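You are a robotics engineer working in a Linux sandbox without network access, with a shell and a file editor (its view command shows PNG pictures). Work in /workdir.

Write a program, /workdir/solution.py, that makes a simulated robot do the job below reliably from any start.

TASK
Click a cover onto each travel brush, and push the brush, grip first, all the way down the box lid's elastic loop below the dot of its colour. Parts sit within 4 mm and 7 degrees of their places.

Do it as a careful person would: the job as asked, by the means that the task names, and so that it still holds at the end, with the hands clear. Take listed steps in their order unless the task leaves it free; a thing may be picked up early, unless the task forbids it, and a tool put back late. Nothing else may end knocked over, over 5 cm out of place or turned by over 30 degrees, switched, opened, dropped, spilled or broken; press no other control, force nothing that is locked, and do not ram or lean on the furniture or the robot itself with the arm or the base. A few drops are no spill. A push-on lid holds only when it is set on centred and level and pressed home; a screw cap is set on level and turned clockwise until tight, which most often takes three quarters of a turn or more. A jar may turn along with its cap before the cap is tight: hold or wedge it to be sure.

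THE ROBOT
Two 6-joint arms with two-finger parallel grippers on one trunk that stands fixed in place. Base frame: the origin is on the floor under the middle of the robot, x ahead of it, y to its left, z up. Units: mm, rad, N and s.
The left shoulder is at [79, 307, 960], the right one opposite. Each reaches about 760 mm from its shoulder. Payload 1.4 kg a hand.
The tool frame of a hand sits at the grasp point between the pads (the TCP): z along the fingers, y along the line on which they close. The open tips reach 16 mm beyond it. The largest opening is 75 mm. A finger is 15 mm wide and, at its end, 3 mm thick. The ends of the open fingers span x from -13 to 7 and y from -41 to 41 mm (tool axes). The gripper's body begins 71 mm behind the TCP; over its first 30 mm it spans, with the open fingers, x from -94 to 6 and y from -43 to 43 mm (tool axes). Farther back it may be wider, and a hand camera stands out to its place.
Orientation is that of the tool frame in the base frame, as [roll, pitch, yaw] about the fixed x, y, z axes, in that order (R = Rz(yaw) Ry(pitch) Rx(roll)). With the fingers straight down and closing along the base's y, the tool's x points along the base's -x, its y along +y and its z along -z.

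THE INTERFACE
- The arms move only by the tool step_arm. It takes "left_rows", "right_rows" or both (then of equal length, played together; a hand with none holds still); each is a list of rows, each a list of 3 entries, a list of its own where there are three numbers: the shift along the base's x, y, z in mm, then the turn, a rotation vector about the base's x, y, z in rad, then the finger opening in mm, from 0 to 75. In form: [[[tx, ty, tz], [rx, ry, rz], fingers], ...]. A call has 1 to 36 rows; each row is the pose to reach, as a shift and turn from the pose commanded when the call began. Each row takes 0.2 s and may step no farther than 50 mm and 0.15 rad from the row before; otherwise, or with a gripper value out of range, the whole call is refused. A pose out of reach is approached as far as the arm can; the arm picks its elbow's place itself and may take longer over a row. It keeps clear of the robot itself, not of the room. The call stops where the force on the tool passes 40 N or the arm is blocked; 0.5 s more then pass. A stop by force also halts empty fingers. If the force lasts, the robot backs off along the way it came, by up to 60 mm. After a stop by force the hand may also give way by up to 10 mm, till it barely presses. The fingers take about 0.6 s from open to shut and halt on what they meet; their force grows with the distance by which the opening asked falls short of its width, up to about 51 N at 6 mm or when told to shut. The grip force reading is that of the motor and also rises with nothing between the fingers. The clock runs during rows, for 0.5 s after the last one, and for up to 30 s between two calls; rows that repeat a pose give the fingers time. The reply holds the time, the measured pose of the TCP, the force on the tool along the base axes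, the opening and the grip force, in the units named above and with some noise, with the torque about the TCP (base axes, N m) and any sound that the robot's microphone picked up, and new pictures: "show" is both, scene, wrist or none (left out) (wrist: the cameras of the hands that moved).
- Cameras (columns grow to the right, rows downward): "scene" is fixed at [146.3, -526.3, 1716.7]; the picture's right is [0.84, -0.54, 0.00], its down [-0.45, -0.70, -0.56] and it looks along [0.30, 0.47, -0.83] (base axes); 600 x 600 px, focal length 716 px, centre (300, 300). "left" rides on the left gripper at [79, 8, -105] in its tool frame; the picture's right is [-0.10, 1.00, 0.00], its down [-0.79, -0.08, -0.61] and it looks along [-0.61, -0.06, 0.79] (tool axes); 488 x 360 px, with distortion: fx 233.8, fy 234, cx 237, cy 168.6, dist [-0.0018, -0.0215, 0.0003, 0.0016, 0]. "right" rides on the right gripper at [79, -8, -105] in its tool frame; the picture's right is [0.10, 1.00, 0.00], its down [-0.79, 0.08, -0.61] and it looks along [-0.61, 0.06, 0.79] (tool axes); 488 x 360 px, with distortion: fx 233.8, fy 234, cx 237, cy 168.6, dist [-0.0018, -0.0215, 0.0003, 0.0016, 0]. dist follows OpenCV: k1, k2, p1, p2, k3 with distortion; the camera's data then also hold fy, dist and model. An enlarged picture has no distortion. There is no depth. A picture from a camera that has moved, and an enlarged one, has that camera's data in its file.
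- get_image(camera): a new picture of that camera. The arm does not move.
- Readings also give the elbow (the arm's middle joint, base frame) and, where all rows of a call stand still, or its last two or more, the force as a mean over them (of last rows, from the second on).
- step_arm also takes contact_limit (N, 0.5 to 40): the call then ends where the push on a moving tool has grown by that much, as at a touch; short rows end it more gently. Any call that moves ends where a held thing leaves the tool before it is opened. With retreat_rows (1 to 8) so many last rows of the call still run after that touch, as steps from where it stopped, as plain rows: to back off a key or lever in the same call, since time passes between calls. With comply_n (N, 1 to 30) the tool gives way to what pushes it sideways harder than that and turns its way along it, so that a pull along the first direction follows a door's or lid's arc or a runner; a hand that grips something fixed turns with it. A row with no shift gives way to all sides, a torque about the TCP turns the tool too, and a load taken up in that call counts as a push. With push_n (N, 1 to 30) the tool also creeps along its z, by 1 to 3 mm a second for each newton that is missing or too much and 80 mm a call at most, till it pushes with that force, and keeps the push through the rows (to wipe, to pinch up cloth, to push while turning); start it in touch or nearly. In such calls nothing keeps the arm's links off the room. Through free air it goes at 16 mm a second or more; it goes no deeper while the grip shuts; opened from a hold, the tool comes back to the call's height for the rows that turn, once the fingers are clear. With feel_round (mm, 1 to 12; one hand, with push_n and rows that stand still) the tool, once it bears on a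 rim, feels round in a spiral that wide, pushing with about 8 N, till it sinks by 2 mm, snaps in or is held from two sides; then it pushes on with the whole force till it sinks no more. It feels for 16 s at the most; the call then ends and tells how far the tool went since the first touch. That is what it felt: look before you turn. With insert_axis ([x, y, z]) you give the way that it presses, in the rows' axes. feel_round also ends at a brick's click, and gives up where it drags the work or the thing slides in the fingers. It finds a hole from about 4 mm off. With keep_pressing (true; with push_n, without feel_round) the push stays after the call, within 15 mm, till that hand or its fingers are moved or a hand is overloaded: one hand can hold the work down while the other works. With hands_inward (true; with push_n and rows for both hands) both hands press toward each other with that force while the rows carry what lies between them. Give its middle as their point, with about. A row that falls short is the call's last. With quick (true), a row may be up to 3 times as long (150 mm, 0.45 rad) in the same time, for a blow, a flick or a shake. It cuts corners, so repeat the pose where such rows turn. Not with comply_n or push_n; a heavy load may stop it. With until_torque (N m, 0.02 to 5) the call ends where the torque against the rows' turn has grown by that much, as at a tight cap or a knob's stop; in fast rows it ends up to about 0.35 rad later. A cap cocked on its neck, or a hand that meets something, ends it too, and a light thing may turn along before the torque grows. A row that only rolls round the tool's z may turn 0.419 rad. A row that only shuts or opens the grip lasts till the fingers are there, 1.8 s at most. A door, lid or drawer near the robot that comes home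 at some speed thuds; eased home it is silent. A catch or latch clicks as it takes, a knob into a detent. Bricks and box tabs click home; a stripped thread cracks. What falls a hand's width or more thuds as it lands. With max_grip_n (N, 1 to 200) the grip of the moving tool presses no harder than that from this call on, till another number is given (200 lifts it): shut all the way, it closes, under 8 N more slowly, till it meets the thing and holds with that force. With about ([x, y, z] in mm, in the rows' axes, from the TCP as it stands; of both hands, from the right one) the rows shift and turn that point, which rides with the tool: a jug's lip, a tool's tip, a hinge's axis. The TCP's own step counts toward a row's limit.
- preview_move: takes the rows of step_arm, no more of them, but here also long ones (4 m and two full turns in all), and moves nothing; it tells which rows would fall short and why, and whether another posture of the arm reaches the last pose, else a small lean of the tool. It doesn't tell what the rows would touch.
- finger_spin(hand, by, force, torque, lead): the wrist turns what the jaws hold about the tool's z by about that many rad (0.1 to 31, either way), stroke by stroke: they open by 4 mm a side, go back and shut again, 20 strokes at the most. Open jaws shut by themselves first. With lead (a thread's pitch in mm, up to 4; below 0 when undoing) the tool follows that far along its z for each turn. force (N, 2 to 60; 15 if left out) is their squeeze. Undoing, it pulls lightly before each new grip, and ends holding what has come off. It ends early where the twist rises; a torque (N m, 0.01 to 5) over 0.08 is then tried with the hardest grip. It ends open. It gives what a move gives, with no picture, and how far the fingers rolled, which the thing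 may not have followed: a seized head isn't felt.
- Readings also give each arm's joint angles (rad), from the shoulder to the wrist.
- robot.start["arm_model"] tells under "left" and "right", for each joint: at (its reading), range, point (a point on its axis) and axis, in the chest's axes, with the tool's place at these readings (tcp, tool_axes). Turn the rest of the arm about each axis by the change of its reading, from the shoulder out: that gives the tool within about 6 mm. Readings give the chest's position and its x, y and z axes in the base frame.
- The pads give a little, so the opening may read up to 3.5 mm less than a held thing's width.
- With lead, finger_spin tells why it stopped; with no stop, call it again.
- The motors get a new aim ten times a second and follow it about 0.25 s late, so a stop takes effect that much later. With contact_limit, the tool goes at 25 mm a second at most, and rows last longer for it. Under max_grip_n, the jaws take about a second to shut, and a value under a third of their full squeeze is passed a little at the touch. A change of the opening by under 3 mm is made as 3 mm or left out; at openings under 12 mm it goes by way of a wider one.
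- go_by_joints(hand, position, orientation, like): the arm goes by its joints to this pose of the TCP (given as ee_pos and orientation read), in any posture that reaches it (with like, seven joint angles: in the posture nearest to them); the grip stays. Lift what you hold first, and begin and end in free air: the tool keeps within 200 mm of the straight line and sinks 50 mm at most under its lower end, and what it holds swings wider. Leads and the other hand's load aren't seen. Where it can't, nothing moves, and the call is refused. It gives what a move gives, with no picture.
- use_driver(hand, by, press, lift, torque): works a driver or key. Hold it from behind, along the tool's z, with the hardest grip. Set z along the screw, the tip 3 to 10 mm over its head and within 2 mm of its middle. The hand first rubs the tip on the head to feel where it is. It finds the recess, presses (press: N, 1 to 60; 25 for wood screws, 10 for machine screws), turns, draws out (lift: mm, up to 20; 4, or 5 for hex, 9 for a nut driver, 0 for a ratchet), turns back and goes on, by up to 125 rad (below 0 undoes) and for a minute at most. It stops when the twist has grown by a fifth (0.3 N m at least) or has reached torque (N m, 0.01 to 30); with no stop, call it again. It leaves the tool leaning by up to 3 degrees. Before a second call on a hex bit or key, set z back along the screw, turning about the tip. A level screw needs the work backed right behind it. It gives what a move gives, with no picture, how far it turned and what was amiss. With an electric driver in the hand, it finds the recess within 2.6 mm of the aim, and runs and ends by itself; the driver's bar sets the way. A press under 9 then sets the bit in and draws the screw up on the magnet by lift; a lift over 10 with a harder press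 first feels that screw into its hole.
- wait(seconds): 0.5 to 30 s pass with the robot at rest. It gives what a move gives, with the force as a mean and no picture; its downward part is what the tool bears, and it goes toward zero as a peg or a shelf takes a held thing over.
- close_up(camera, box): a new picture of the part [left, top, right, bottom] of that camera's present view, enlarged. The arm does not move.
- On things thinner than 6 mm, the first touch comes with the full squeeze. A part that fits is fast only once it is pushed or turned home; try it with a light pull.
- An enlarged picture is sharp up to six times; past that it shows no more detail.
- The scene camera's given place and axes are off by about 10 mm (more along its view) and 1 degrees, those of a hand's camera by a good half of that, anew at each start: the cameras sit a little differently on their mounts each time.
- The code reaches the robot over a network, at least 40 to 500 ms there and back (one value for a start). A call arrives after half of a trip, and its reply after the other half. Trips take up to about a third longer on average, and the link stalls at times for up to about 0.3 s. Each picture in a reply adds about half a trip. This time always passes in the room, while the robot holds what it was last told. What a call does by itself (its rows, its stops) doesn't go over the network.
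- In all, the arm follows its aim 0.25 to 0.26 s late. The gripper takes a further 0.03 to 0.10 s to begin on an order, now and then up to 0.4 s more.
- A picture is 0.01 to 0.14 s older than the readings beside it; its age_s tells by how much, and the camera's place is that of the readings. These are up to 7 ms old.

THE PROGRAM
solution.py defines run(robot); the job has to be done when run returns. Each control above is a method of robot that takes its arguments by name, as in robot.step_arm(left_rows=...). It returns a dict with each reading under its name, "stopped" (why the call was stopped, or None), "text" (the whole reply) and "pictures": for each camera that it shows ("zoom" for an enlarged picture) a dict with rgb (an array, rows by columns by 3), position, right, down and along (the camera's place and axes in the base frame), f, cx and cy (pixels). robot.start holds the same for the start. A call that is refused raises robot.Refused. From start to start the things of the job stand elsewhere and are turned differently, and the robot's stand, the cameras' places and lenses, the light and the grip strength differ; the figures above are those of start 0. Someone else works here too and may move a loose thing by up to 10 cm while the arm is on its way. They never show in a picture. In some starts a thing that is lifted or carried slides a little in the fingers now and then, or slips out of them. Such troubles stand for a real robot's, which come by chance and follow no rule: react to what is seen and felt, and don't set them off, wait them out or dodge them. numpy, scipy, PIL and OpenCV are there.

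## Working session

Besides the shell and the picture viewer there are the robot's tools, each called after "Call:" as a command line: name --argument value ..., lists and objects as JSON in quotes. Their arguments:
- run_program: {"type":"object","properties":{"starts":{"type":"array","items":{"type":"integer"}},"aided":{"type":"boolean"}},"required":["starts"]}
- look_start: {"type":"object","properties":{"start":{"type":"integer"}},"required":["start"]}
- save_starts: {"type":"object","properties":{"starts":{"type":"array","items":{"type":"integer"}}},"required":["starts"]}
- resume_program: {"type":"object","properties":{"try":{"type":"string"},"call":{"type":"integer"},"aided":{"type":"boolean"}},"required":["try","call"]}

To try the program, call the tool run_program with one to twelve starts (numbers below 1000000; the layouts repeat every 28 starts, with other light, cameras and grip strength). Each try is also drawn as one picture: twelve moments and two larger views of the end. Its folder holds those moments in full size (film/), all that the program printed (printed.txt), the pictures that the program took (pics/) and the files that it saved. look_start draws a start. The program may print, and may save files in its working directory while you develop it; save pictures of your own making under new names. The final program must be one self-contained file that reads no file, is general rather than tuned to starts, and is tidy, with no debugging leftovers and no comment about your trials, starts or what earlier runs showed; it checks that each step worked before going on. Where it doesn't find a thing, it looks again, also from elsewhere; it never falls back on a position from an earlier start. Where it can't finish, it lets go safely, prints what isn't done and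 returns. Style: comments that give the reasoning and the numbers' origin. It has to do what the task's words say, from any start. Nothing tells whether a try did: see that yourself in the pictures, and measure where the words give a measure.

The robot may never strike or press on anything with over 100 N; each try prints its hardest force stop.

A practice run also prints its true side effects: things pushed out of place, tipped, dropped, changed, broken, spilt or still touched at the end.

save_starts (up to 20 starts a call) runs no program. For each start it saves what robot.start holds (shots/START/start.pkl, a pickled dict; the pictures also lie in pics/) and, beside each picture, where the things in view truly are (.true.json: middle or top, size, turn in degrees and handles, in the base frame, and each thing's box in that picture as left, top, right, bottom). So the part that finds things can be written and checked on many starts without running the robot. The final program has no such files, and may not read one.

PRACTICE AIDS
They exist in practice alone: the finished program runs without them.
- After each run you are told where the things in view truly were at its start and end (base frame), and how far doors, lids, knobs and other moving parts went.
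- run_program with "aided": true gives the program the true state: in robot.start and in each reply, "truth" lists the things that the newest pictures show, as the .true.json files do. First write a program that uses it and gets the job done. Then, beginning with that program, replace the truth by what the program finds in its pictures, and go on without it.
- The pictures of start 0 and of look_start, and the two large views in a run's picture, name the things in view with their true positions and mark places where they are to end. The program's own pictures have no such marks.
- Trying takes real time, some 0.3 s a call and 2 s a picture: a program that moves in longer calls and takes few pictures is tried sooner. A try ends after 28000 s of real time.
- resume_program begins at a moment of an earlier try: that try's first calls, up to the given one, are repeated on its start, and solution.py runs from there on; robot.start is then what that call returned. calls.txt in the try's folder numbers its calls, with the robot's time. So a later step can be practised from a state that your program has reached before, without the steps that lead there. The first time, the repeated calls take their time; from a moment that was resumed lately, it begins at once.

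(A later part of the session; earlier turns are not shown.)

```bash
cd /workdir && cat src/4_arm.py
```

```text
# ---------------------------------------------------------------- The arms

class Estimate:
    """One Kalman filter for all that is only roughly known: how each arm's readings err and
    where the things stand. Each sight of a thing from a hand improves both."""

    def __init__(self):
        self.x, self.cov, self.slices = np.zeros(0), np.zeros((0, 0)), {}

    def add(self, name, mean, deviation):
        n = len(self.x)
        self.slices[name] = slice(n, n + len(deviation))
        self.x = np.r_[self.x, np.zeros(len(deviation))]
        self.cov = np.pad(self.cov, (0, len(deviation)))
        self.reset(name, mean, deviation)

    def __getitem__(self, name):
        return self.x[self.slices[name]]

    def reset(self, name, mean, deviation):
        self.fade(name, 0.0, deviation)
        self.x[self.slices[name]] = mean

    def fade(self, name, keep, fresh):
        """Keep this share of a quantity and add a fresh, unknown part."""
        s = self.slices[name]
        self.x[s] *= keep
        self.cov[s] *= keep
        self.cov[:, s] *= keep
        self.cov[s, s] += np.diag(np.square(fresh))

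    def slope(self, miss):
        x, at, columns = self.x, miss(), []
        for step in np.eye(len(x)) * 1e-5:
            self.x = x + step
            columns.append((at - miss()) / 1e-5)
        self.x = x
        return at, np.array(columns).T

    def update(self, miss, noise, limit):
        """miss() gives seen minus expected. A sight more than limit deviations off is left out."""
        x0 = self.x.copy()
        for first in (True, False):
            r, H = self.slope(miss)
            r = r + H @ (self.x - x0)
            S = np.linalg.inv(H @ self.cov @ H.T + noise)
            if first and r @ S @ r > limit ** 2:
                return False
            gain = self.cov @ H.T @ S
            self.x = x0 + gain @ r
        keep = np.eye(len(x0)) - gain @ H
        self.cov = keep @ self.cov @ keep.T + gain @ noise @ gain.T
        return True


class Arm:
    """One arm. Poses given to it and by it are true ones, as far as the filter knows them;
    q are the angles of its links, on the scale of the readings."""
    USED = [0, 1, 3, 4, 5, 6]  # of the seven readings, the third belongs to no joint
    # These three were measured by moving each joint to and fro, free and against a load.
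    STIFFNESS = np.array([80, 80, 80, 10, 10, 10.0]) * 1000  # N mm / rad
    PLAY = np.array([3.2, 1.15, 0.4, 0.0, 2.2, 0.8]) / 1000  # backlash to either side
    JERK = np.array([1.0, 2.5, 2.5, 1.5, 1.5, 1.5]) / 1000  # scatter of a step from rest
    WOBBLE = np.r_[[0.8] * 3, [0.004] * 3]  # what offsets and sag leave unexplained of the tool's pose

    def __init__(self, rig, hand):
        self.rig, self.hand, self.est = rig, hand, rig.est
        start = rig.robot.start
        model, chest = start['arm_model'][hand], np.array(start['chest position'])
        self.zero, self.range, points, axes = (np.array(model[key])[self.USED] for key in ('at', 'range', 'point', 'axis'))
        self.points, self.axes = points + chest, unit(axes)
        self.tool = Pose(model['tcp'] + chest, Rotation.from_matrix(np.transpose(model['tool_axes'])).as_matrix())
        self.q = np.array(start[hand + '_joint angles'])[self.USED]
        self.read(start)
        self.command, self.opening, self.seen_from = self.motors, 75, self.reading
        self.extra = np.zeros((2, 6))  # friction beyond the usual, going up and going down
        self.load = self.seat = None  # the kind of part held, and its frame in the tool frame
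        self.retreat = None
        picture = start['pictures'][hand]
        axes = Rotation.from_matrix(np.c_[picture['right'], picture['down'], picture['along']]).as_matrix()
        self.mount = self.reading.inv() * Pose(picture['position'], axes)
        self.lens = picture['f'], np.array([picture['cx'], picture['cy']]), np.array(picture['rgb'].shape[1::-1])
        # Offsets of about 2 degrees in each joint make up the 2 to 6 degrees stated for the tool.
        self.est.add(hand + ' zero', 0, [0.035] * 5 + [0.05])
        self.est.add(hand + ' sag', [0.004, 0.017, 0.005], [0.004, 0.006, 0.005])
        self.est.add(hand + ' mount', 0, [0.005] * 3)
        self.est.add(hand + ' wobble', 0, self.WOBBLE)

    @property
    def other(self):
        return self.rig.left if self is self.rig.right else self.rig.right

    @property
    def empty(self):
        return self.gap < 7  # a part is 11.7 thick, and the pads give by 3.5 at most

    def read(self, reply):
        get = lambda key: np.array(reply[f'{self.hand}_{key}'], float)
        self.reading = Pose(get('ee_pos'), Rotation.from_euler('xyz', get('orientation')).as_matrix())
        self.motors = self.angles(self.reading, get('joint angles')[self.USED])[0]
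        self.q = np.clip(self.q, self.motors - self.PLAY, self.motors + self.PLAY)
        self.gap = float(get('finger_gap'))

    def chain(self, q):
        """The tool's pose and Jacobian at these joint angles."""
        R, t, points, axes = np.eye(3), np.zeros(3), [], []
        for angle, point, axis in zip(q - self.zero, self.points, self.axes):
            points.append(R @ point + t)
            axes.append(R @ axis)
            R = R @ rv(axis * angle)
            t = points[-1] - R @ point
        pose = Pose(t, R) * self.tool
        return pose, np.r_[np.cross(axes, pose.p - points).T, np.transpose(axes)]

    def angles(self, pose, q, margin=0.0):
        """Damped least squares from q; also gives what is missing (mm, with 1 rad as 200 mm)."""
        w = np.array([1, 1, 1, 200, 200, 200.0])
        for _ in range(60):
            at, J = self.chain(q)
            miss, J = pose.minus(at) * w, J * w[:, None]
            step = np.linalg.solve(J.T @ J + 30 * np.eye(6), J.T @ miss)
            last, q = q, np.clip(q + step / max(1, abs(step).max() / 0.4), *(self.range + [margin, -margin]).T)
            if norm(q - last) < 1e-5:
                break
        return q, norm(miss)

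    def bias(self, q):
        """True minus read angles: fixed offsets, and sag by the hand's lever (per 500 mm)."""
        levers = self.chain(q)[1][2, 1:4] / 500
        return self.est[self.hand + ' zero'] - np.r_[0, self.est[self.hand + ' sag'] * levers, 0, 0]

    def wobble(self):
        d = self.est[self.hand + ' wobble']
        return Pose(d[:3], rv(d[3:]))

    def pose(self, q=None):
        q = self.q if q is None else q
        return self.chain(q + self.bias(q))[0] * self.wobble()

    def part(self):
        """The frame of the part that the hand holds."""
        return self.pose() * self.seat

    def camera(self, q=None):
        return self.pose(q) * self.mount.moved(np.r_[0, 0, 0, self.est[self.hand + ' mount']], TIP)

    def solve(self, pose, q=None, margin=0.06):
        """The angles at which the tool truly has this pose, and by how much it falls short."""
        q = self.q if q is None else q
        true, miss = self.angles(pose * self.wobble().inv(), q + self.bias(q), margin)
        return true - self.bias(true - self.bias(true)), miss

    def reaches(self, poses):
        """With room in each joint for friction and for what later sights may correct."""
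        return all(self.solve(pose, margin=0.14)[1] < 1 for pose in poses)

    def heading(self, point):
        d = point - self.points[0]
        return np.degrees(np.arctan2(d[1], d[0]))

    def band(self, q):
        """How far each joint trails its command; the shoulder's friction grows with the reach."""
        radius = norm((self.chain(q)[0].p - self.points[0])[:2])
        return np.array([8, 0.052 * radius, 17, 23, 20, 15]) / 1000 + self.PLAY

    def lead(self, q, sign):
        return sign * (self.band(q) + np.where(sign > 0, self.extra[0], self.extra[1]))

    def learn(self, sign, before):
        """Take in how far the joints that have just moved trail their commands."""
        trailed = np.clip((self.command - self.q) * sign - self.band(self.q), -0.015, 0.015)
        for j in np.nonzero((self.q - before) * sign > 0.002)[0]:
            k = int(sign[j] < 0)
            self.extra[k, j] += 0.4 * (trailed[j] - self.extra[k, j])

    def strain(self, q, force):
        """By how much the command must lie beyond q to press with this force."""
        return self.chain(q)[1][:3].T @ force / self.STIFFNESS

    def send(self, commands, **options):
        """Play joint commands as rows, adding rows to stay well within 50 mm and 0.15 rad a row."""
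        path, last = [], self.command
        for q in np.clip(commands, *(self.range + [0.005, -0.005]).T):
            d = self.chain(q)[0].minus(self.chain(last)[0])
            n = int(np.ceil(max(0.1, norm(d[:3]) / 36, norm(d[3:]) / 0.11, abs(q - last).max() / 0.12)))
            path += [last + (q - last) * (i + 1) / n for i in range(n)]
            last = q
        begin = self.chain(self.command)[0]
        steps = [self.chain(q)[0].minus(begin) for q in path[:36]]
        rows = [[d[:3].tolist(), d[3:].tolist(), float(self.opening)] for d in steps]
        reply = self.rig.call('step_arm', **{self.hand + '_rows': rows}, **options)
        self.command = path[:36][-1]
        if reply['stopped'] or 'out of reach' in reply['text']:
            self.resync(reply)
        if reply['stopped']:
            raise Trouble(f"the {self.hand} arm was stopped: {reply['stopped']}")
        return self.send(path[36:], **options) if path[36:] else reply

    def resync(self, reply):
        """Rows count from the robot's own aim, which a stop leaves unknown. Going by joints to
        where the arm already is sets the aim there without moving."""
        self.command = self.motors
        position, orientation, like = (reply[f'{self.hand}_{key}'] for key in ('ee_pos', 'orientation', 'joint angles'))
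        try:
            self.rig.call('go_by_joints', hand=self.hand, position=position, orientation=orientation, like=like)
        except self.rig.robot.Refused:
            pass

    def follow(self, path, **options):
        """Go through joint angles, each joint's command leading by its friction."""
        commands, last, lead, sign, turned = [], self.q, self.command - self.q, np.zeros(6), self.q
        for q in path:
            moving = np.clip(abs(q - last) / 0.004, 0, 1)
            lead = lead * (1 - moving) + moving * self.lead(q, np.sign(q - last))
            turned = np.where(np.sign(q - last) == sign, turned, last)
            commands.append(q + lead)
            sign, last = np.sign(q - last), q
        self.q = np.where(abs(turned - last) > 0.015, turned, self.q)  # the side on which the play ends up
        reply = self.send(commands + commands[-1:] * 2, **options)
        self.learn(sign, turned)
        return reply

    def line(self, goal, step=20.0, **options):
        """Go straight to a pose, by step mm a row."""
        begin, path = self.pose(), [self.q]
        d = goal.minus(begin)
        n = int(np.ceil(max(0.1, norm(d[:3]) / step, norm(d[3:]) / 0.08)))
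        for i in range(n):
            q, miss = self.solve(begin.toward(goal, (i + 1) / n), path[-1])
            path.append(q)
        if miss > 3:
            raise Trouble(f'the {self.hand} arm cannot reach')
        return self.follow(path[1:], **options)

    def swing(self, corners):
        """Go through these joint angles, easing in and out of each leg."""
        path, last = [], self.q
        for q in corners:
            n = int(np.ceil(abs(q - last).max() / 0.07)) + 2
            path += [last + (q - last) * s for s in (1 - np.cos(np.linspace(0, np.pi, n + 1)[1:])) / 2]
            last = q
        return self.follow(path)

    def settle(self, goal, at=(0, 0, 0), loose=(0, 0, 0), mm=0.7, degrees=1.0, rounds=10):
        """Close in on a pose against friction, till the tool point `at` is within mm of its goal.
        Shifts along and turns about the direction `loose` count for a quarter. A joint that starts
        from rest jerks, so each round moves as few joints as will do."""
        goal, last = self.chain(self.solve(goal)[0])[0], np.zeros(6)
        W = np.kron(np.diag([1 / mm, 1 / rad(degrees)]), np.eye(3) - 0.75 * np.outer(loose, loose))
        for _ in range(rounds):
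            here, J = self.chain(self.q)
            miss = W @ goal.minus(here, at)
            if max(norm(miss[:3]), norm(miss[3:])) < 1:
                return
            J[:3] += np.cross(J[3:].T, here.R @ np.array(at, float)).T
            J = W @ J
            price, choices = 0.15 * (norm(J.T) * self.JERK) ** 2 + 0.01, []
            for bits in range(1, 64):
                on, step = (bits >> np.arange(6) & 1) > 0, np.zeros(6)
                step[on] = np.linalg.lstsq(J[:, on], miss, rcond=None)[0]
                choices.append((norm(J @ step - miss) ** 2 + price @ on, bits, step))
            step = min(choices)[2]
            sign, before = np.sign(step), self.q
            anew = self.q + step + self.lead(self.q, sign) - 0.003 * sign  # rather short than past
            onward = self.command + sign * np.maximum(abs(step), 0.0015)
            self.send([np.where(sign == 0, (self.q + self.command) / 2, np.where(sign == last, onward, anew))] * 3)
            self.learn(sign, before)
            last = sign

    def grip(self, opening):
        self.opening = opening
        return self.send([self.command] * 5)

    def frames(self, pose, points):
        """Would the camera have these points in its picture, past the robot's own stand?"""
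        f, centre, size = self.lens
        camera = pose * self.mount
        q = camera.inv()(points)
        uv = centre + f * q[:, :2] / np.maximum(q[:, 2:], 1)
        rays = np.linspace(camera.p, points, 20).reshape(-1, 3)
        return np.all((uv > 0) & (uv < size)) and distance_to(rays, [PLATFORM]) > 5

    def look(self, points=None, margin=20, mask=True):
        """An undistorted picture, enlarged to these points with a margin (mm) round them."""
        f, centre, size = self.lens
        corner, extent = np.zeros(2), size
        if points is not None:
            q = self.camera().inv()(points)
            depth = np.maximum(q[:, 2:], 30)
            low, high = (np.clip(centre + pick(f * (q[:, :2] + m) / depth, 0), 0, size)
                         for pick, m in ((np.min, -margin), (np.max, margin)))
            extent = size * np.clip(((high - low) / size).max(), 1 / 6, 1)  # sharp up to six times
            corner = np.clip((low + high - extent) / 2, 0, size - extent)
        reply = self.rig.call('close_up', camera=self.hand, box=np.r_[corner, corner + extent].tolist())
        view = View(reply['pictures']['zoom'], self.camera())
        if mask:
            view.hide(grid(*np.transpose(PLATFORM)))
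            for arm in (self, self.other):
                for body in hand_bodies(arm.gap):
                    view.hide(arm.pose()(body), 4 if arm is self else 6)
        return view

    def calibrate(self):
        """Find where the camera truly sits, from the open fingertips in its picture."""
        model = lambda sketch: draw_fingers(sketch, self.gap)
        depths = [np.r_[self.mount.R[:, 2] * d, 0, 0, 0] for d in range(-20, 21, 5)]
        tips = [np.array([[6, y, 13.2], [-15, y, 2]]) for y in (-self.gap / 2, self.gap / 2)]
        for groups, margin, span in (([np.concatenate(tips)], 25, 60), (tips, 8, 10)):
            views = [self.look(self.pose()(points), margin, mask=False) for points in groups]
            for view in views:
                view.cam = self.mount
            fit = locate(views, model, Pose(), TIP, [10] * 3 + [0.008] * 3, span, depths, 8)
            if fit.score < 0.6:
                return False
            self.mount = fit.pose.inv() * self.mount
        return True
```

```bash
cd /workdir && cat src/5_rig.py
```

```text
# ---------------------------------------------------------------- Moving among the things and seeing them

def slant(seat):
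    """Angle between the fingers and a held part's lower end."""
    return np.degrees(np.arctan2(-seat.R[0, 2], -seat.R[2, 2]))


def seated(angle, height, at):
    """A part's frame in the tool frame: its point at this height lies at the tool point `at`."""
    R = aimed(angle).T
    return Pose(at - R @ (height * Z), R)


def held_at(seat):
    """The height on a held part at which the pads have it."""
    return seat.inv()(TIP / 2)[2]


def hue(colour):
    r, g, b = colour
    return np.arctan2(np.sqrt(3) * (g - b), 2 * r - g - b)


def fit_part(view, kind, pose, height, deviations, low=-GRIP):
    """Fit a part near this pose; the deviations hold for its point at this height, along its
    own axes. Leans of up to two deviations are tried, and for a bare brush each size of tuft."""
    leans = [0.04 * np.arange(-n, n + 1) for n in np.round(np.array(deviations[3:5]) / 0.02 - 0.1)]
    turns = [np.r_[0, 0, 0, pose.R @ lean] for lean in grid(*leans, [0])]
    span = min(100, 3 * max(deviations[:3]) * view.f / norm(pose(height * Z) - view.cam.p))
    return max((locate([view], lambda sketch: draw_part(sketch, kind, low, size), pose, height * Z,
                       spread_in(pose.R, deviations), span, turns) for size in range(4 if kind == 'brush' else 1)),
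               key=lambda fit: fit.score)


class Rig:
    """The two arms and what is known of the things before them."""
    PARK = {'left': Pose([260, 380, 1010], aimed(5, 10)), 'right': Pose([300, -320, 1010], aimed(5))}
    NAMES = {'stand': 'brush stand', 'pegs': 'peg block', 'lid': 'box'}

    def __init__(self, robot):
        self.robot, self.est = robot, Estimate()
        self.left, self.right = Arm(self, 'left'), Arm(self, 'right')
        self.est.add('table', 740, [8.0])
        self.est.add('slope', rad(35), [0.03])  # of the open lid
        for name in self.NAMES:
            self.est.add(name, 0, [50, 50, 0.3])  # x, y and turn; set when the thing is found
        self.known = set()
        self.holds = {'stand': ['brush'] * 4, 'pegs': ['cover'] * 4, 'lid': [None] * 4}

    def call(self, name, **arguments):
        reply = getattr(self.robot, name)(**arguments)
        if 'left_ee_pos' in reply:
            self.left.read(reply)
            self.right.read(reply)
        return reply

    def arm_for(self, name):
        return self.left if name == 'stand' else self.right

    def frame(self, name):
        x, y, turn = self.est['lid' if name == 'tray' else name]
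        pose = Pose([x, y, self.est['table'][0]], rv(Z * turn))
        return pose * Pose(HINGE * Z, rv(-Y * self.est['slope'][0])) if name == 'lid' else pose

    def model(self, name):
        return draw_lid if name == 'lid' else lambda sketch: draw_block(sketch, name, self.holds[name])

    def corners(self, name):
        return self.frame(name)(grid((0, 219), (-88, 88), [0]) if name == 'lid' else grid((-35, 35), (-85, 85), (0, 100)))

    def standing(self, name, k, heading, height=None):
        """The frame of a part upright at place k of a block, with its mouth at this height."""
        at = self.frame(name)(place(k) + (MOUTH[name] if height is None else height) * Z)
        return along(at, Z, ahead(heading))

    def obstacles(self):
        """The frame and the boxes of each thing that has been found."""
        names = sorted(self.known) + ['tray'] * ('lid' in self.known)
        return [(self.frame(name), boxes(name, self.holds.get(name))) for name in names]

    def clearance(self, arm, pose, opening=None):
        """The least distance of the hand and its load from the table and all on it."""
        points = hand_points(max(arm.opening, 10) if opening is None else opening, arm.mount.p)
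        if arm.load:
            points = np.r_[points, arm.seat(axis_points(arm.load, 16))]
        points = pose(points)
        # While a thing's place is unknown it may be anywhere; the lid's edge, 170 up, is the highest.
        above = points[:, 2].min() - self.est['table'][0] - (0 if len(self.known) == 3 else 170)
        platform = distance_to(points, [PLATFORM]) - 8  # the robot keeps this much off its own stand
        return min(above, platform, *(distance_to(frame.inv()(points), b) for frame, b in self.obstacles()))

    def fits(self, arm, poses, room, opening=None):
        return all(self.clearance(arm, pose, opening) >= room for pose in poses) and arm.reaches(poses)

    def travel(self, arm, goal):
        """Go to a pose directly or by the lowest arch that passes 15 mm over everything.
        Less room is allowed only close to an end that has less itself."""
        end, miss = arm.solve(goal)
        if miss > 3:
            raise Trouble(f'the {arm.hand} arm cannot reach')
        here = arm.pose()
        ends = [(pose.p, max(0, self.clearance(arm, pose))) for pose in (here, goal)]

        def free(q):
            pose = arm.pose(q)
            return self.clearance(arm, pose) > min(15, *(room - 2 + 0.2 * norm(pose.p - p) for p, room in ends))

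        for level in min(here.p[2], goal.p[2]) + np.arange(0, 276, 25):
            a, b = (arm.solve(pose + Z * (level - pose.p[2]), q)[0] if level > pose.p[2] else q
                    for pose, q in ((here, arm.q), (goal, end)))
            if level > 1050 or all(free(q) for q in np.linspace(a, b, 20)):
                break
        arm.swing([a] * (a is not arm.q) + [b] * (b is not end) + [end])

    def park(self, arm):
        if norm(arm.pose().p - self.PARK[arm.hand].p) > 30:
            self.travel(arm, self.PARK[arm.hand])

    def regard(self, arm, point, distance, side=0, steepest=20):
        """Bring the hand's camera to where it sees a point from as steeply above as the arm
        reaches. The fingers point 20 degrees lower, which keeps them out of the way."""
        self.park(arm.other)
        for farther, lean in itertools.product((1, 1.25), range(steepest, 86, 5)):
            heading = arm.heading(point) + side
            R = aimed(lean - 20, heading)
            goal = Pose(point - farther * distance * aimed(lean, heading)[:, 2] - R @ arm.mount.p, R)
            if self.fits(arm, [goal], 20) and arm.frames(goal, [point - 40 * X]):
                return self.travel(arm, goal)
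        if steepest > 0:
            return self.regard(arm, point, distance, side, steepest - 20)
        raise Trouble(f'the {arm.hand} hand cannot get a view')

    def hover(self, arm, x, y):
        """Bring the hand high over a spot, as steep as the wrist allows."""
        poses = [Pose([x, y, 1005], aimed(tilt)) for tilt in range(0, 31, 5)]
        self.travel(arm, next((pose for pose in poses if arm.reaches([pose])), poses[-1]))

    def view(self, arm, points=None, margin=20):
        """A picture in which what the hand holds is left out."""
        view = arm.look(points, margin)
        if arm.load:
            view.hide(arm.part()(grid((-8, 8), (-7, 7), np.add(ENDS[arm.load], (-2, 2)))))
        return view

    def sight(self, arm, name, wide=False):
        """Look at a thing from where the hand is and take the sight into the filter."""
        about = 90 * X if name == 'lid' else 35 * Z
        view, pose = self.view(arm, self.corners(name), 45 if wide else 12), self.frame(name)
        ray = pose(about) - view.cam.p
        depths, turns = (np.linspace(-0.08, 0.08, 5), range(-24, 25, 4)) if wide else ((-0.03, 0, 0.03), (-3, 0, 3))
        variants = [np.r_[ray * d, Z * rad(a)] for d in depths for a in turns]
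        span = min(120, (60 if wide else 30) * view.f / norm(ray))
        fit = locate([view], self.model(name), pose, about, [40, 40, 40, 0.1, 0.1, 0.3], span, variants, 8 if wide else 3)
        if fit.score < 0.55:
            return None
        # The unexplained part of the arm's error is new after about 100 mm of travel.
        far = arm.reading.minus(arm.seen_from)
        keep = np.exp(-(norm(far[:3]) + 200 * norm(far[3:])) / 100)
        self.est.fade(arm.hand + ' wobble', keep, arm.WOBBLE * np.sqrt(1.02 - keep ** 2))
        arm.seen_from = arm.reading
        self.est.fade(name, 1, [0.15, 0.15, 0.001])
        miss = lambda: fit.pose.minus(view.cam * arm.camera().inv() * self.frame(name), about)
        noise = fit.cov + np.diag([0.2] * 3 + [0.002] * 3) ** 2
        if not self.est.update(miss, noise, 6.0):  # too far off for the arm to be at fault: it was moved
            self.est.reset(name, [*fit.pose.p[:2], np.arctan2(fit.pose.R[1, 0], fit.pose.R[0, 0])], [30, 30, 0.2])
            if not self.est.update(miss, noise, 7.0):
                return None
        return fit

    def check(self, arm, name):
        """Look at a thing again before the hand comes closer: someone may have moved it."""
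        before = self.corners(name)
        fit = self.sight(arm, name) or self.sight(arm, name, wide=True)
        if not fit:
            self.known.discard(name)
        if not fit or norm(self.corners(name) - before).max() > 30:
            raise Trouble(f'the {self.NAMES[name]} is not where it was')
        return fit

    def candidates(self, view, name):
        """Places and turns at which a view from above shows a patch of wood of the thing's size."""
        cell, height = 4.0, HINGE if name == 'lid' else 20.0
        x, y = np.meshgrid(np.arange(100, 900, cell), np.arange(-600, 600, cell))
        uv = view.project(np.stack([x, y, 0 * x + self.est['table'][0] + height], -1))
        r, _, b = np.moveaxis(view.sample(view.rgb, uv).astype(float) + 4, -1, 0)
        seen, warmth = view.sees(uv), np.log(r / b)
        wood = seen * np.where(warmth > np.percentile(warmth[seen], 30) + 0.25, 1.0, -1.0)  # warmer than the table
        long, wide = (420, 176) if name == 'lid' else (70, 170)
        i, j = np.meshgrid(*[np.arange(-60, 61) * cell] * 2)
        found, best = [], []
        for turn in rad(np.arange(-48, 49, 6)):
            u, v = i * np.cos(turn) + j * np.sin(turn), j * np.cos(turn) - i * np.sin(turn)
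            out = np.maximum(abs(u) - long / 2, abs(v) - wide / 2)
            inside, ring = out < 0, (out > 6) & (out < 30)
            fill = cv2.filter2D(wood, -1, inside / inside.sum() - ring / ring.sum(), borderType=cv2.BORDER_CONSTANT)
            for k in zip(*np.nonzero((fill == cv2.dilate(fill, np.ones((21, 21)))) & (fill > 0.3))):
                found.append((fill[k], x[k], y[k], turn))
        for _, *at in sorted(found, reverse=True):
            if all(norm(np.subtract(at, other)[:2]) > 70 for other in best):
                best.append(at)
        return best[:4]

    def find(self, name):
        """Search for a thing from above its side of the table, from several places if need be."""
        arm, y = self.arm_for(name), {'stand': 190, 'pegs': -280, 'lid': -50}[name]
        self.park(arm.other)
        arm.opening = arm.opening if arm.load else 75
        for dx, dy in ((0, 0), (-70, -70), (70, 0), (-30, 90), (0, -130)):
            self.hover(arm, 300 + dx, y + dy)
            for at in self.candidates(self.view(arm), name):
                self.est.reset(name, at, [40, 40, 0.3])
                if self.sight(arm, name, wide=True):
                    return self.known.add(name)
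        raise Trouble(f'the {self.NAMES[name]} was not found')

    def calibrate(self, arm):
        """The fingertips need a plain ground to show against, so several spots are tried."""
        for dx, dy in ((0, 0), (60, 40), (-50, -40), (100, -60), (0, 80)):
            self.hover(arm, 300 + dx, dy + (190 if arm is self.left else -280))
            if arm.calibrate():
                return
        raise Trouble(f'the {arm.hand} fingertips were not seen')

    def measure(self, arm, kind, pose, height, deviations, low=-GRIP, own=False):
        """Look for a part near this pose. own: it is the one in this hand."""
        ends, margin = pose(np.outer(np.maximum(ENDS[kind], low), Z)), 10 + 2 * max(deviations[:3])
        view = arm.look(ends, margin) if own else self.view(arm, ends, margin)
        return fit_part(view, kind, pose, height, deviations, low)

    def check_load(self, arm):
        """See how the part lies in the fingers now; it can slide and turn only in the pads' plane."""
        if arm.empty:
            raise Trouble(f'the {arm.hand} hand is empty')
        for deviations in ([1.5, 0.4, 3, 0.01, 0.03, 0.001], [5, 0.5, 9, 0.015, 0.15, 0.001]):
            fit = self.measure(arm, arm.load, arm.part(), held_at(arm.seat), deviations, own=True)
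            if fit.score > 0.55:
                seen, end = arm.pose().inv() * fit.pose, ENDS[arm.load][0]
                arm.seat = seated(slant(seen), end, seen(end * Z))
                return fit
        raise Trouble(f'the part in the {arm.hand} hand was not seen')
```

```bash
cd /workdir && cat src/6_job.py src/7_run.py
```

```text
# ---------------------------------------------------------------- The steps of the job

OPEN = 28  # clears a part by 8 mm a side, yet the fingers pass between its neighbours
STANDING = [0.8, 0.8, 1.2, 0.04, 0.04, 0.001]  # deviations at a part's foot: hole and peg let it lean by 5 degrees
SIDE_HEIGHT = 14.0  # a side grip here ends just above the loop, and leaves the top to the other hand


def top_seat(angle):
    """The grip near the cover's top, from above and aslant, so that the camera sees its mouth."""
    return seated(angle, COVER - 20, np.array([-1, 0, 4.0]))


def side_seat(angle):
    """The grip with the very tips, which then reach barely deeper than the part itself."""
    return seated(angle, SIDE_HEIGHT, 9.0 * Z)


class Steps(Rig):
    """Each step checks its own outcome and raises Trouble if that is not as it should be. Before a
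    hand goes into a tight place, its `retreat` is set to the shift that takes it out again."""

    def __init__(self, robot):
        super().__init__(robot)
        self.hues = [None] * 4  # of the dots
        self.unsure = set(self.NAMES)  # things whose contents have to be looked at

    # ---- Taking stock

    def take_stock(self, name):
        """See what each of a thing's four places holds."""
        arm = self.arm_for(name)
        arm = arm.other if arm.load else arm
        arm.opening = 75  # the places then show between the fingers
        for side in (0, -15, 15):
            self.regard(arm, self.frame(name)(90 * X if name == 'lid' else 70 * Z), 280, side, 35 if name == 'lid' else 45)
            fit = self.check(arm, name)
            if (self.read_lid if name == 'lid' else self.read_block)(name, fit.view, fit.pose):
                return self.unsure.discard(name)
        raise Trouble(f'the {self.NAMES[name]} was not in full view')

    def read_block(self, name, view, frame):
        low = TOP[name] - MOUTH[name]
        kinds = [('cover', 'cover')] if name == 'pegs' else [('covered', 'cover'), ('brush', 'brush')]
        for k in range(4):
            pose = frame * Pose(place(k) + MOUTH[name] * Z)
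            if view.colour(pose(axis_points('cover', 12))) is None:
                return False
            self.holds[name][k] = next((kind for kind, tag in kinds
                                        if fit_part(view, kind, pose, low, STANDING, low).share(tag) > 0.6), None)
        return True

    def read_lid(self, name, view, frame):
        """Read the dots' colours. A loop counts as done with a covered brush of its dot's colour
        under its band, within 3 mm and 5 degrees of its place: a little less than is allowed."""
        disc = grid((-2, 0, 2), (-2, 0, 2), [FLOOR])
        for k in range(4):
            dot = view.colour(frame(place(k, LOOP_PITCH) + DOT * X + disc))
            if dot is not None and self.hues[k] is None:
                self.hues[k] = hue(dot)
        if None in self.hues:
            return False
        for k in range(4):
            home = frame * self.in_lid(k, WALL, FLOOR + RADIUS)
            fits = [refine([view], lambda sketch: draw_part(sketch, 'covered'), home + u * frame.R[:, 0], -GRIP / 2 * Z,
                           spread_in(home.R, [0.5, 1.0, 2.0, 0.03, 0.005, 0.001]), reaches=(5, 3, 2, 2)) for u in range(0, 33, 4)]
            fit = max(fits, key=lambda f: f.hits.sum())
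            band = view.colour(frame(place(k, LOOP_PITCH) + grid((32, 35, 38), (-2, 0, 2), [-1.3])))
            grip = view.colour(fit.pose(np.outer(np.arange(-9, -1), Z) + RADIUS * -X))
            if band is None or grip is None:
                return False
            self.holds[name][k] = None
            if fit.share('cover') > 0.35 and band.max() < 0.6 * grip.max():
                off = fit.pose.minus(home)
                done = norm(off[:3]) < 3 and norm(off[3:]) < rad(5) and self.loop_for(grip) == k
                self.holds[name][k] = 'home' if done else 'amiss'
        return True

    def loop_for(self, colour):
        """The loop under the dot whose hue is nearest to this colour's."""
        if colour is None:
            raise Trouble("the grip's colour was not seen")
        return int(np.argmax(np.cos(np.array(self.hues) - hue(colour))))

    def brushes(self):
        """The bare brushes in the stand, the farthest from the right arm first."""
        far = lambda k: -norm(self.standing('stand', k, 0).p - self.right.points[0])
        return sorted((k for k in range(4) if self.holds['stand'][k] == 'brush'), key=far)

    # ---- Gripping

    def close_in(self, arm, kind, part, seat, deviations, height, low=-GRIP):
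        """From close by, bring the open fingers round a part that should be at this pose, till a
        new look moves it by less than the pads' room, and grip it."""
        arm.retreat = -50 * (part * seat.inv()).R[:, 2]
        for attempt in range(4):
            fit = self.measure(arm, kind, part, height, deviations, low)
            if fit.share('cover') < 0.45:
                raise Trouble(f'the {arm.hand} hand did not see the part that it was to take')
            miss = norm(fit.pose.minus(part, held_at(seat) * Z)[:3])
            part = along(fit.pose.p, fit.pose.R[:, 2], part.R[:, 0])
            if attempt == 3 or attempt and miss < 1.2:
                break
            if not attempt:
                arm.line(part * seat.inv(), 8)
            arm.settle(part * seat.inv(), TIP, part.R[:, 2], 0.8, 1.5)
        arm.grip(0)
        if arm.empty:
            raise Trouble(f'the {arm.hand} hand gripped nothing')
        seen, height = arm.pose().inv() * part, held_at(seat)
        arm.load, arm.seat, arm.retreat = kind, seated(slant(seen), height, seen(height * Z) * [1, 0, 1]), None

    def let_go(self, arm, shift, opening=OPEN):
        arm.load, arm.retreat = None, shift
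        arm.grip(opening)
        arm.line(arm.pose() + shift, 8)
        arm.retreat = None

    def heading_for(self, arm, name, k, seat):
        """A heading from which the hand sees and reaches the cover at place k, or None."""
        straight = arm.heading(self.standing(name, k, 0).p)
        for heading in straight + np.array([0, 10, -10, 20, -20, 30, -30, 40, -40, 50, -50]):
            part = self.standing(name, k, heading)
            goal = part * seat.inv()
            if arm.frames(goal.back(32), part(axis_points('cover'))) and self.fits(
                    arm, [goal, goal.back(32), goal + 110 * Z], 6, OPEN):
                return heading
        return None

    def take_top(self, arm, name, k, seat, heading):
        """Grip the cover that stands at place k. The first look is from above the parts' tops."""
        goal = lambda: self.standing(name, k, heading) * seat.inv()
        lookout, arm.opening = goal() * Pose([20, 0, -60]) + 30 * Z, OPEN
        if self.fits(arm, [lookout], 12) and arm.frames(lookout, [self.standing(name, k, 0, 0).p]):
            self.travel(arm, lookout)
        else:
            self.regard(arm, self.frame(name)(50 * Z), 200)
        self.check(arm, name)
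        self.travel(arm, goal().back(32))
        self.check(arm, name)
        low = TOP[name] - MOUTH[name]
        self.close_in(arm, self.holds[name][k], self.standing(name, k, heading), seat, STANDING, low, low)
        arm.load, self.holds[name][k] = 'cover', None if name == 'pegs' else 'brush'

    def lift(self, arm, name, begin, height):
        """Draw a part up along its axis, slowly for the 30 mm till it is free: the light blocks follow
        any pull aside, and may end up a few mm off."""
        up, arm.retreat = (begin * arm.seat).R[:, 2], 60 * Z
        self.est.fade(name, 1, [1.5, 1.5, 0.015])
        for h in (10, 20, 30):
            arm.line(begin + h * up, 2.5)
        arm.line(begin + height * up, 10)
        arm.retreat = None

    # ---- Covering

    def within_reach(self, arm, k, seat, spare):
        heading = arm.heading(self.standing('stand', k, 0).p)
        return arm.reaches([self.standing('stand', k, heading, h) * seat.inv() + spare * ahead(heading) for h in (58, 125)])

    def fetch_cover(self):
        """Flatter fingers reach farther but see less of the brush, so steep grips come first. If
        none of them reaches the farthest brush, a nearer one serves to pass the cover on."""
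        arm, brushes, steep = self.right, self.brushes(), (30, 25, 35, 20, 40)
        plans = [(angle, brushes[:1], 25) for angle in steep]
        plans += [(angle, brushes, spare) for spare in (25, 0) for angle in (*steep, 45, 50, 55, 60)]
        self.park(self.left)
        for (angle, targets, spare), k in itertools.product(plans, (3, 2, 1, 0)):
            seat = top_seat(angle)
            if self.holds['pegs'][k] and any(self.within_reach(arm, j, seat, spare) for j in targets):
                heading = self.heading_for(arm, 'pegs', k, seat)
                if heading is not None:
                    self.take_top(arm, 'pegs', k, seat, heading)
                    self.lift(arm, 'pegs', arm.pose(), 110)
                    return self.check_load(arm)
        raise Trouble('no cover can be brought to a brush')

    def stand_off(self, arm, pose, heading, points):
        """The pose drawn back just so far that the camera has these points in view, or None.
        It also steps aside, so that the held cover does not hide them."""
        back = -ahead(heading + 15 * np.sign(arm.mount.p[1]))
        poses = (pose + distance * back for distance in range(15, 260, 10))
        return next((p for p in poses if arm.frames(p, points) and self.fits(arm, [p], 8)), None)

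    def set_cover(self, arm):
        """Lower the held cover over the farthest bare brush that this arm reaches."""
        k = next((k for spare in (15, 0) for k in self.brushes() if self.within_reach(arm, k, arm.seat, spare)), None)
        if k is None:
            raise Trouble(f'no brush is within reach of the {arm.hand} arm')
        heading = arm.heading(self.standing('stand', k, 0).p)
        slot = lambda h: self.standing('stand', k, heading, h)
        self.park(arm.other)
        lookout = self.stand_off(arm, slot(135) * arm.seat.inv(), heading, [slot(0).p - 40 * ahead(heading)])
        if lookout:
            self.travel(arm, lookout)
        else:
            self.regard(arm, self.frame('stand')(50 * Z), 230)
        self.check(arm, 'stand')
        self.check_load(arm)
        over = slot(124) * arm.seat.inv()  # the longest tuft ends 110 over the table
        self.travel(arm, self.stand_off(arm, over, heading, [slot(45).p]) or over)
        self.check_load(arm)
        low = TOP['stand'] - MOUTH['stand']
        fit = self.measure(arm, 'brush', slot(MOUTH['stand']), low, np.add(STANDING, [0.7, 0.7, 0.3, 0, 0, 0]), low)
        if fit.score < 0.5:
            raise Trouble('the brush was not seen')
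        goal = lambda h: along(fit.pose((h - MOUTH['stand']) * Z), fit.pose.R[:, 2], ahead(heading)) * arm.seat.inv()
        arm.line(goal(122), 10)
        arm.settle(goal(118), arm.seat.p, Z)
        arm.retreat = 75 * Z
        for h in (100, 88, 76, 64):
            arm.line(goal(h), 3)
            arm.settle(goal(h), arm.seat.p, Z, 1.2, 1.5, 2)
            if arm.pose().p[2] > goal(h + 9).p[2]:  # friction alone holds the arm back by up to 5 mm
                raise Trouble('the cover did not go over the brush')
        if arm is self.left:
            arm.line(goal(58), 2)
            return self.click(k)
        self.holds['stand'][k] = 'covered'
        self.let_go(arm, -45 * arm.pose().R[:, 2])  # it slides down the last few mm by itself

    def take_cover(self):
        """The left hand takes the cover that rests on a brush, to click it there or to pass it on."""
        arm, k = self.left, self.holds['stand'].index('covered')
        self.park(self.right)
        for spare, angle in itertools.product((25, 0), (20, 25, 30, 35, 40)):
            seat = top_seat(angle)
            if all(self.within_reach(arm, j, seat, spare) for j in [k] + self.brushes()):
                heading = self.heading_for(arm, 'stand', k, seat)
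                if heading is not None:
                    self.take_top(arm, 'stand', k, seat, heading)
                    if self.brushes()[0] == k:
                        return self.click(k)
                    self.lift(arm, 'stand', arm.pose(), 72)
                    return self.identify(arm, k)
        raise Trouble('the left hand cannot get at the cover')

    def click(self, k):
        """Press the gripped cover home, harder step by step till it is heard to snap (push fits take
        up to 25 N, friction a few more). The soft arm bends by 15 mm, so it is eased before lifting."""
        arm = self.left
        rest, begin, down, arm.retreat = arm.q, arm.pose(), -arm.part().R[:, 2], 75 * Z
        for force in (8, 14, 19, 24, 28, 32):
            q = arm.solve(begin + down * (down @ (arm.pose().p - begin.p) + 1))[0]
            if 'snap' in arm.send([q + arm.strain(q, force * down)] * 4)['text']:
                break
        arm.send(arm.command + np.outer((0.3, 0.6, 0.8, 1, 1), rest - arm.command))
        self.lift(arm, 'stand', begin, 120)
        self.identify(arm, k)

    def identify(self, arm, k):
        """Did the brush come up with the cover? Only a cover that has clicked lifts it."""
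        fit = self.measure(arm, 'covered', arm.part(), held_at(arm.seat), [2, 0.4, 5, 0.01, 0.05, 0.001], own=True)
        if not arm.empty and fit.share('grip') > 0.55:
            arm.load, self.holds['stand'][k] = 'covered', None
        self.check_load(arm)

    # ---- Stowing

    def in_lid(self, k, u, n):
        """In the lid's frame, a brush in line with loop k, its butt at x = u and its axis at z = n."""
        return Pose(place(k, LOOP_PITCH) + [u + GRIP, 0, n], rv(Y * np.pi / 2))

    def at_loop(self, k, u, n, seat):
        return self.frame('lid') * self.in_lid(k, u, n) * seat.inv()

    def reaches_loop(self, k, seat):
        return self.right.reaches([self.at_loop(k, u, n, seat) for u, n in ((0, -7), (58, -7), (60, 25))])

    def loop_of(self, fit):
        return self.loop_for(fit.view.colour(fit.pose(np.outer(np.arange(-34, -4), Z))))

    def meeting(self, giver, seat):
        """How the part is to be held out so that the other hand can take it with this seat: its frames
        as the giver and the taker face it. The spot is over the box, so nothing can fall off the table."""
        taker, at = giver.other, [np.clip(self.est['lid'][0] - 190, 330, 420), -20, 985]
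        for apart, tilt, heading in itertools.product((80, 100, 120, 140), (50, 70, 30, 90), (55, 30, 80, 5)):
            part = Pose(at, rv(Z * rad(heading)) @ rv(Y * rad(tilt))) * Pose(-SIDE_HEIGHT * Z)
            faced = {self.right: part, self.left: part * Pose(R=rv(-Z * rad(apart)))}
            gives, takes = faced[giver] * giver.seat.inv(), faced[taker] * seat.inv()
            if self.fits(giver, [gives], 30) and self.fits(taker, [takes, takes.back(90)], 30, OPEN):
                hand, points = cKDTree(gives(hand_points(12, giver.mount.p))), hand_points(OPEN, taker.mount.p)
                room = 9 + 0.12 * norm(points)  # errors of angle count for more behind the fingers
                if all((hand.query(takes.back(d)(points))[0] > room).all() for d in (0, 30, 60)):
                    return faced[giver], faced[taker]
        raise Trouble('the hands cannot meet')

    def hand_over(self, giver, seat):
        taker, kind = giver.other, giver.load
        given, taken = self.meeting(giver, seat)
        self.park(taker)
        self.travel(giver, given * giver.seat.inv())
        self.check_load(giver)
        part, taker.opening = along(giver.part().p, giver.part().R[:, 2], taken.R[:, 0]), OPEN
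        self.travel(taker, (part * seat.inv()).back(90))
        # The two arms' errors add up here, so the first look is from well back and allows for more.
        fit = self.measure(taker, kind, part, held_at(seat), [2.5, 2.5, 4, 0.025, 0.025, 0.001])
        if fit.share('cover') < 0.45:
            raise Trouble(f'the part in the {giver.hand} hand was not seen')
        part = along(fit.pose.p, fit.pose.R[:, 2], taken.R[:, 0])
        taker.line((part * seat.inv()).back(30), 10)
        self.close_in(taker, kind, part, seat, [2, 2, 4, 0.02, 0.02, 0.001], held_at(seat))
        self.let_go(giver, -55 * giver.pose().R[:, 2], 34)
        self.park(giver)

    def pass_to_right(self):
        """The nearer the box, the steeper the right hand's fingers may be at the loop."""
        k = self.loop_of(self.check_load(self.left))
        seat = next((seat for seat in map(side_seat, range(90, 121, 4)) if self.reaches_loop(k, seat)), None)
        if seat is None:
            raise Trouble('the loop is out of reach')
        self.hand_over(self.left, seat)

    def push_in(self):
        """Lay the brush on the lining just above its loop, looking again at each stage."""
        arm = self.right
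        k = self.loop_of(self.check_load(arm))
        if self.holds['lid'][k]:
            raise Trouble("the loop of the brush's colour is taken")
        goal = lambda u, n: self.at_loop(k, u, n, arm.seat)
        self.park(self.left)
        self.travel(arm, goal(40, 75))
        self.check(arm, 'lid')
        arm.line(goal(50, 20), 12)
        self.check_load(arm)
        self.check(arm, 'lid')
        # As low as the brush or the fingertips allow: the loop has 1 mm of room over the lining.
        level = FLOOR + max(RADIUS + 0.8, self.overhang(arm.seat) + 0.3)
        arm.retreat = self.frame('lid').R @ [0, 0, 30]
        arm.line(goal(48, level + 3), 4)
        arm.settle(goal(47, level + 1), arm.seat(-GRIP * Z), mm=1.0)
        self.check_load(arm)
        self.check(arm, 'lid')
        arm.settle(goal(46, level), arm.seat(-GRIP * Z), mm=0.8, rounds=5)
        self.push_home(k, level, LOOP_MOUTH)

    def overhang(self, seat):
        """How far the fingertips reach past a held part's axis."""
        return seat.inv()([[6, 0, 15], [-5, 0, 15]])[:, 0].max()

    def push_home(self, k, level, begin):
        """Slide the brush down the lid, aiming on by what the last stage lagged. The last aims
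        lie beyond the wall, so that the butt surely comes up against it."""
        arm, lid, lag = self.right, self.frame('lid'), 0.0
        for u in [u for u in (36, 28, 18) if u < begin] + [WALL, WALL - 3, WALL - 6]:
            arm.retreat = lid.R @ [begin - u + 8, 0, 0]
            arm.line(self.at_loop(k, u - lag, level, arm.seat), 2)
            butt = lid.inv()(arm.part()(-GRIP * Z))[0]
            if u < 30 and butt > LOOP_MOUTH - 2.5:
                arm.retreat = lid.R @ [10, 0, 15]
                raise Trouble('the brush did not enter the loop')
            lag = np.clip(lag + butt - max(u, WALL), 0, 8)
        arm.send([arm.q] * 3)  # stop pushing
        self.unsure.add('lid')
        self.let_go(arm, lid.R @ [-10, 0, 55], 24)


# ---------------------------------------------------------------- The whole job

class Job(Steps):
    def __init__(self, robot):
        super().__init__(robot)
        self.uncalibrated = [self.left, self.right]

    def step(self):
        """Do the next thing that the state of the work calls for; False when nothing is left."""
        left, right = self.left, self.right
        unknown = [name for name in self.NAMES if name not in self.known]
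        unsure = self.unsure - {'pegs'} if right.load else self.unsure  # the left hand is too far from them
        if self.uncalibrated:
            self.calibrate(self.uncalibrated[0])
            self.uncalibrated.pop(0)
        elif unknown:
            self.find(unknown[0])
        elif unsure:
            self.take_stock(max(unsure))
        elif right.load:
            self.set_cover(right) if right.load == 'cover' else self.push_in()
        elif left.load:
            self.set_cover(left) if left.load == 'cover' else self.pass_to_right()
        elif 'covered' in self.holds['stand']:
            self.take_cover()
        elif self.brushes() and any(self.holds['pegs']):
            self.fetch_cover()
        else:
            return False
        return True

    def regroup(self):
        """After a trouble: open a hand that holds nothing, back out of tight places, doubt the stock."""
        self.unsure = set(self.NAMES)
        for arm in (self.left, self.right):
            if arm.empty or not arm.load:
                arm.load = None
                arm.grip(max(arm.opening, OPEN))
        for arm in (self.left, self.right):
            shift, arm.retreat = arm.retreat, None
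            if shift is not None:
                arm.line(arm.pose() + shift, 5)


def run(robot):
    job, troubled = Job(robot), False
    for _ in range(8):
        try:
            if troubled:
                job.regroup()
            while job.step():
                pass
            break
        except (Trouble, robot.Refused) as why:
            print('Trouble:', why)
            troubled = True
    job.park(job.right)
    print(job.holds)
```

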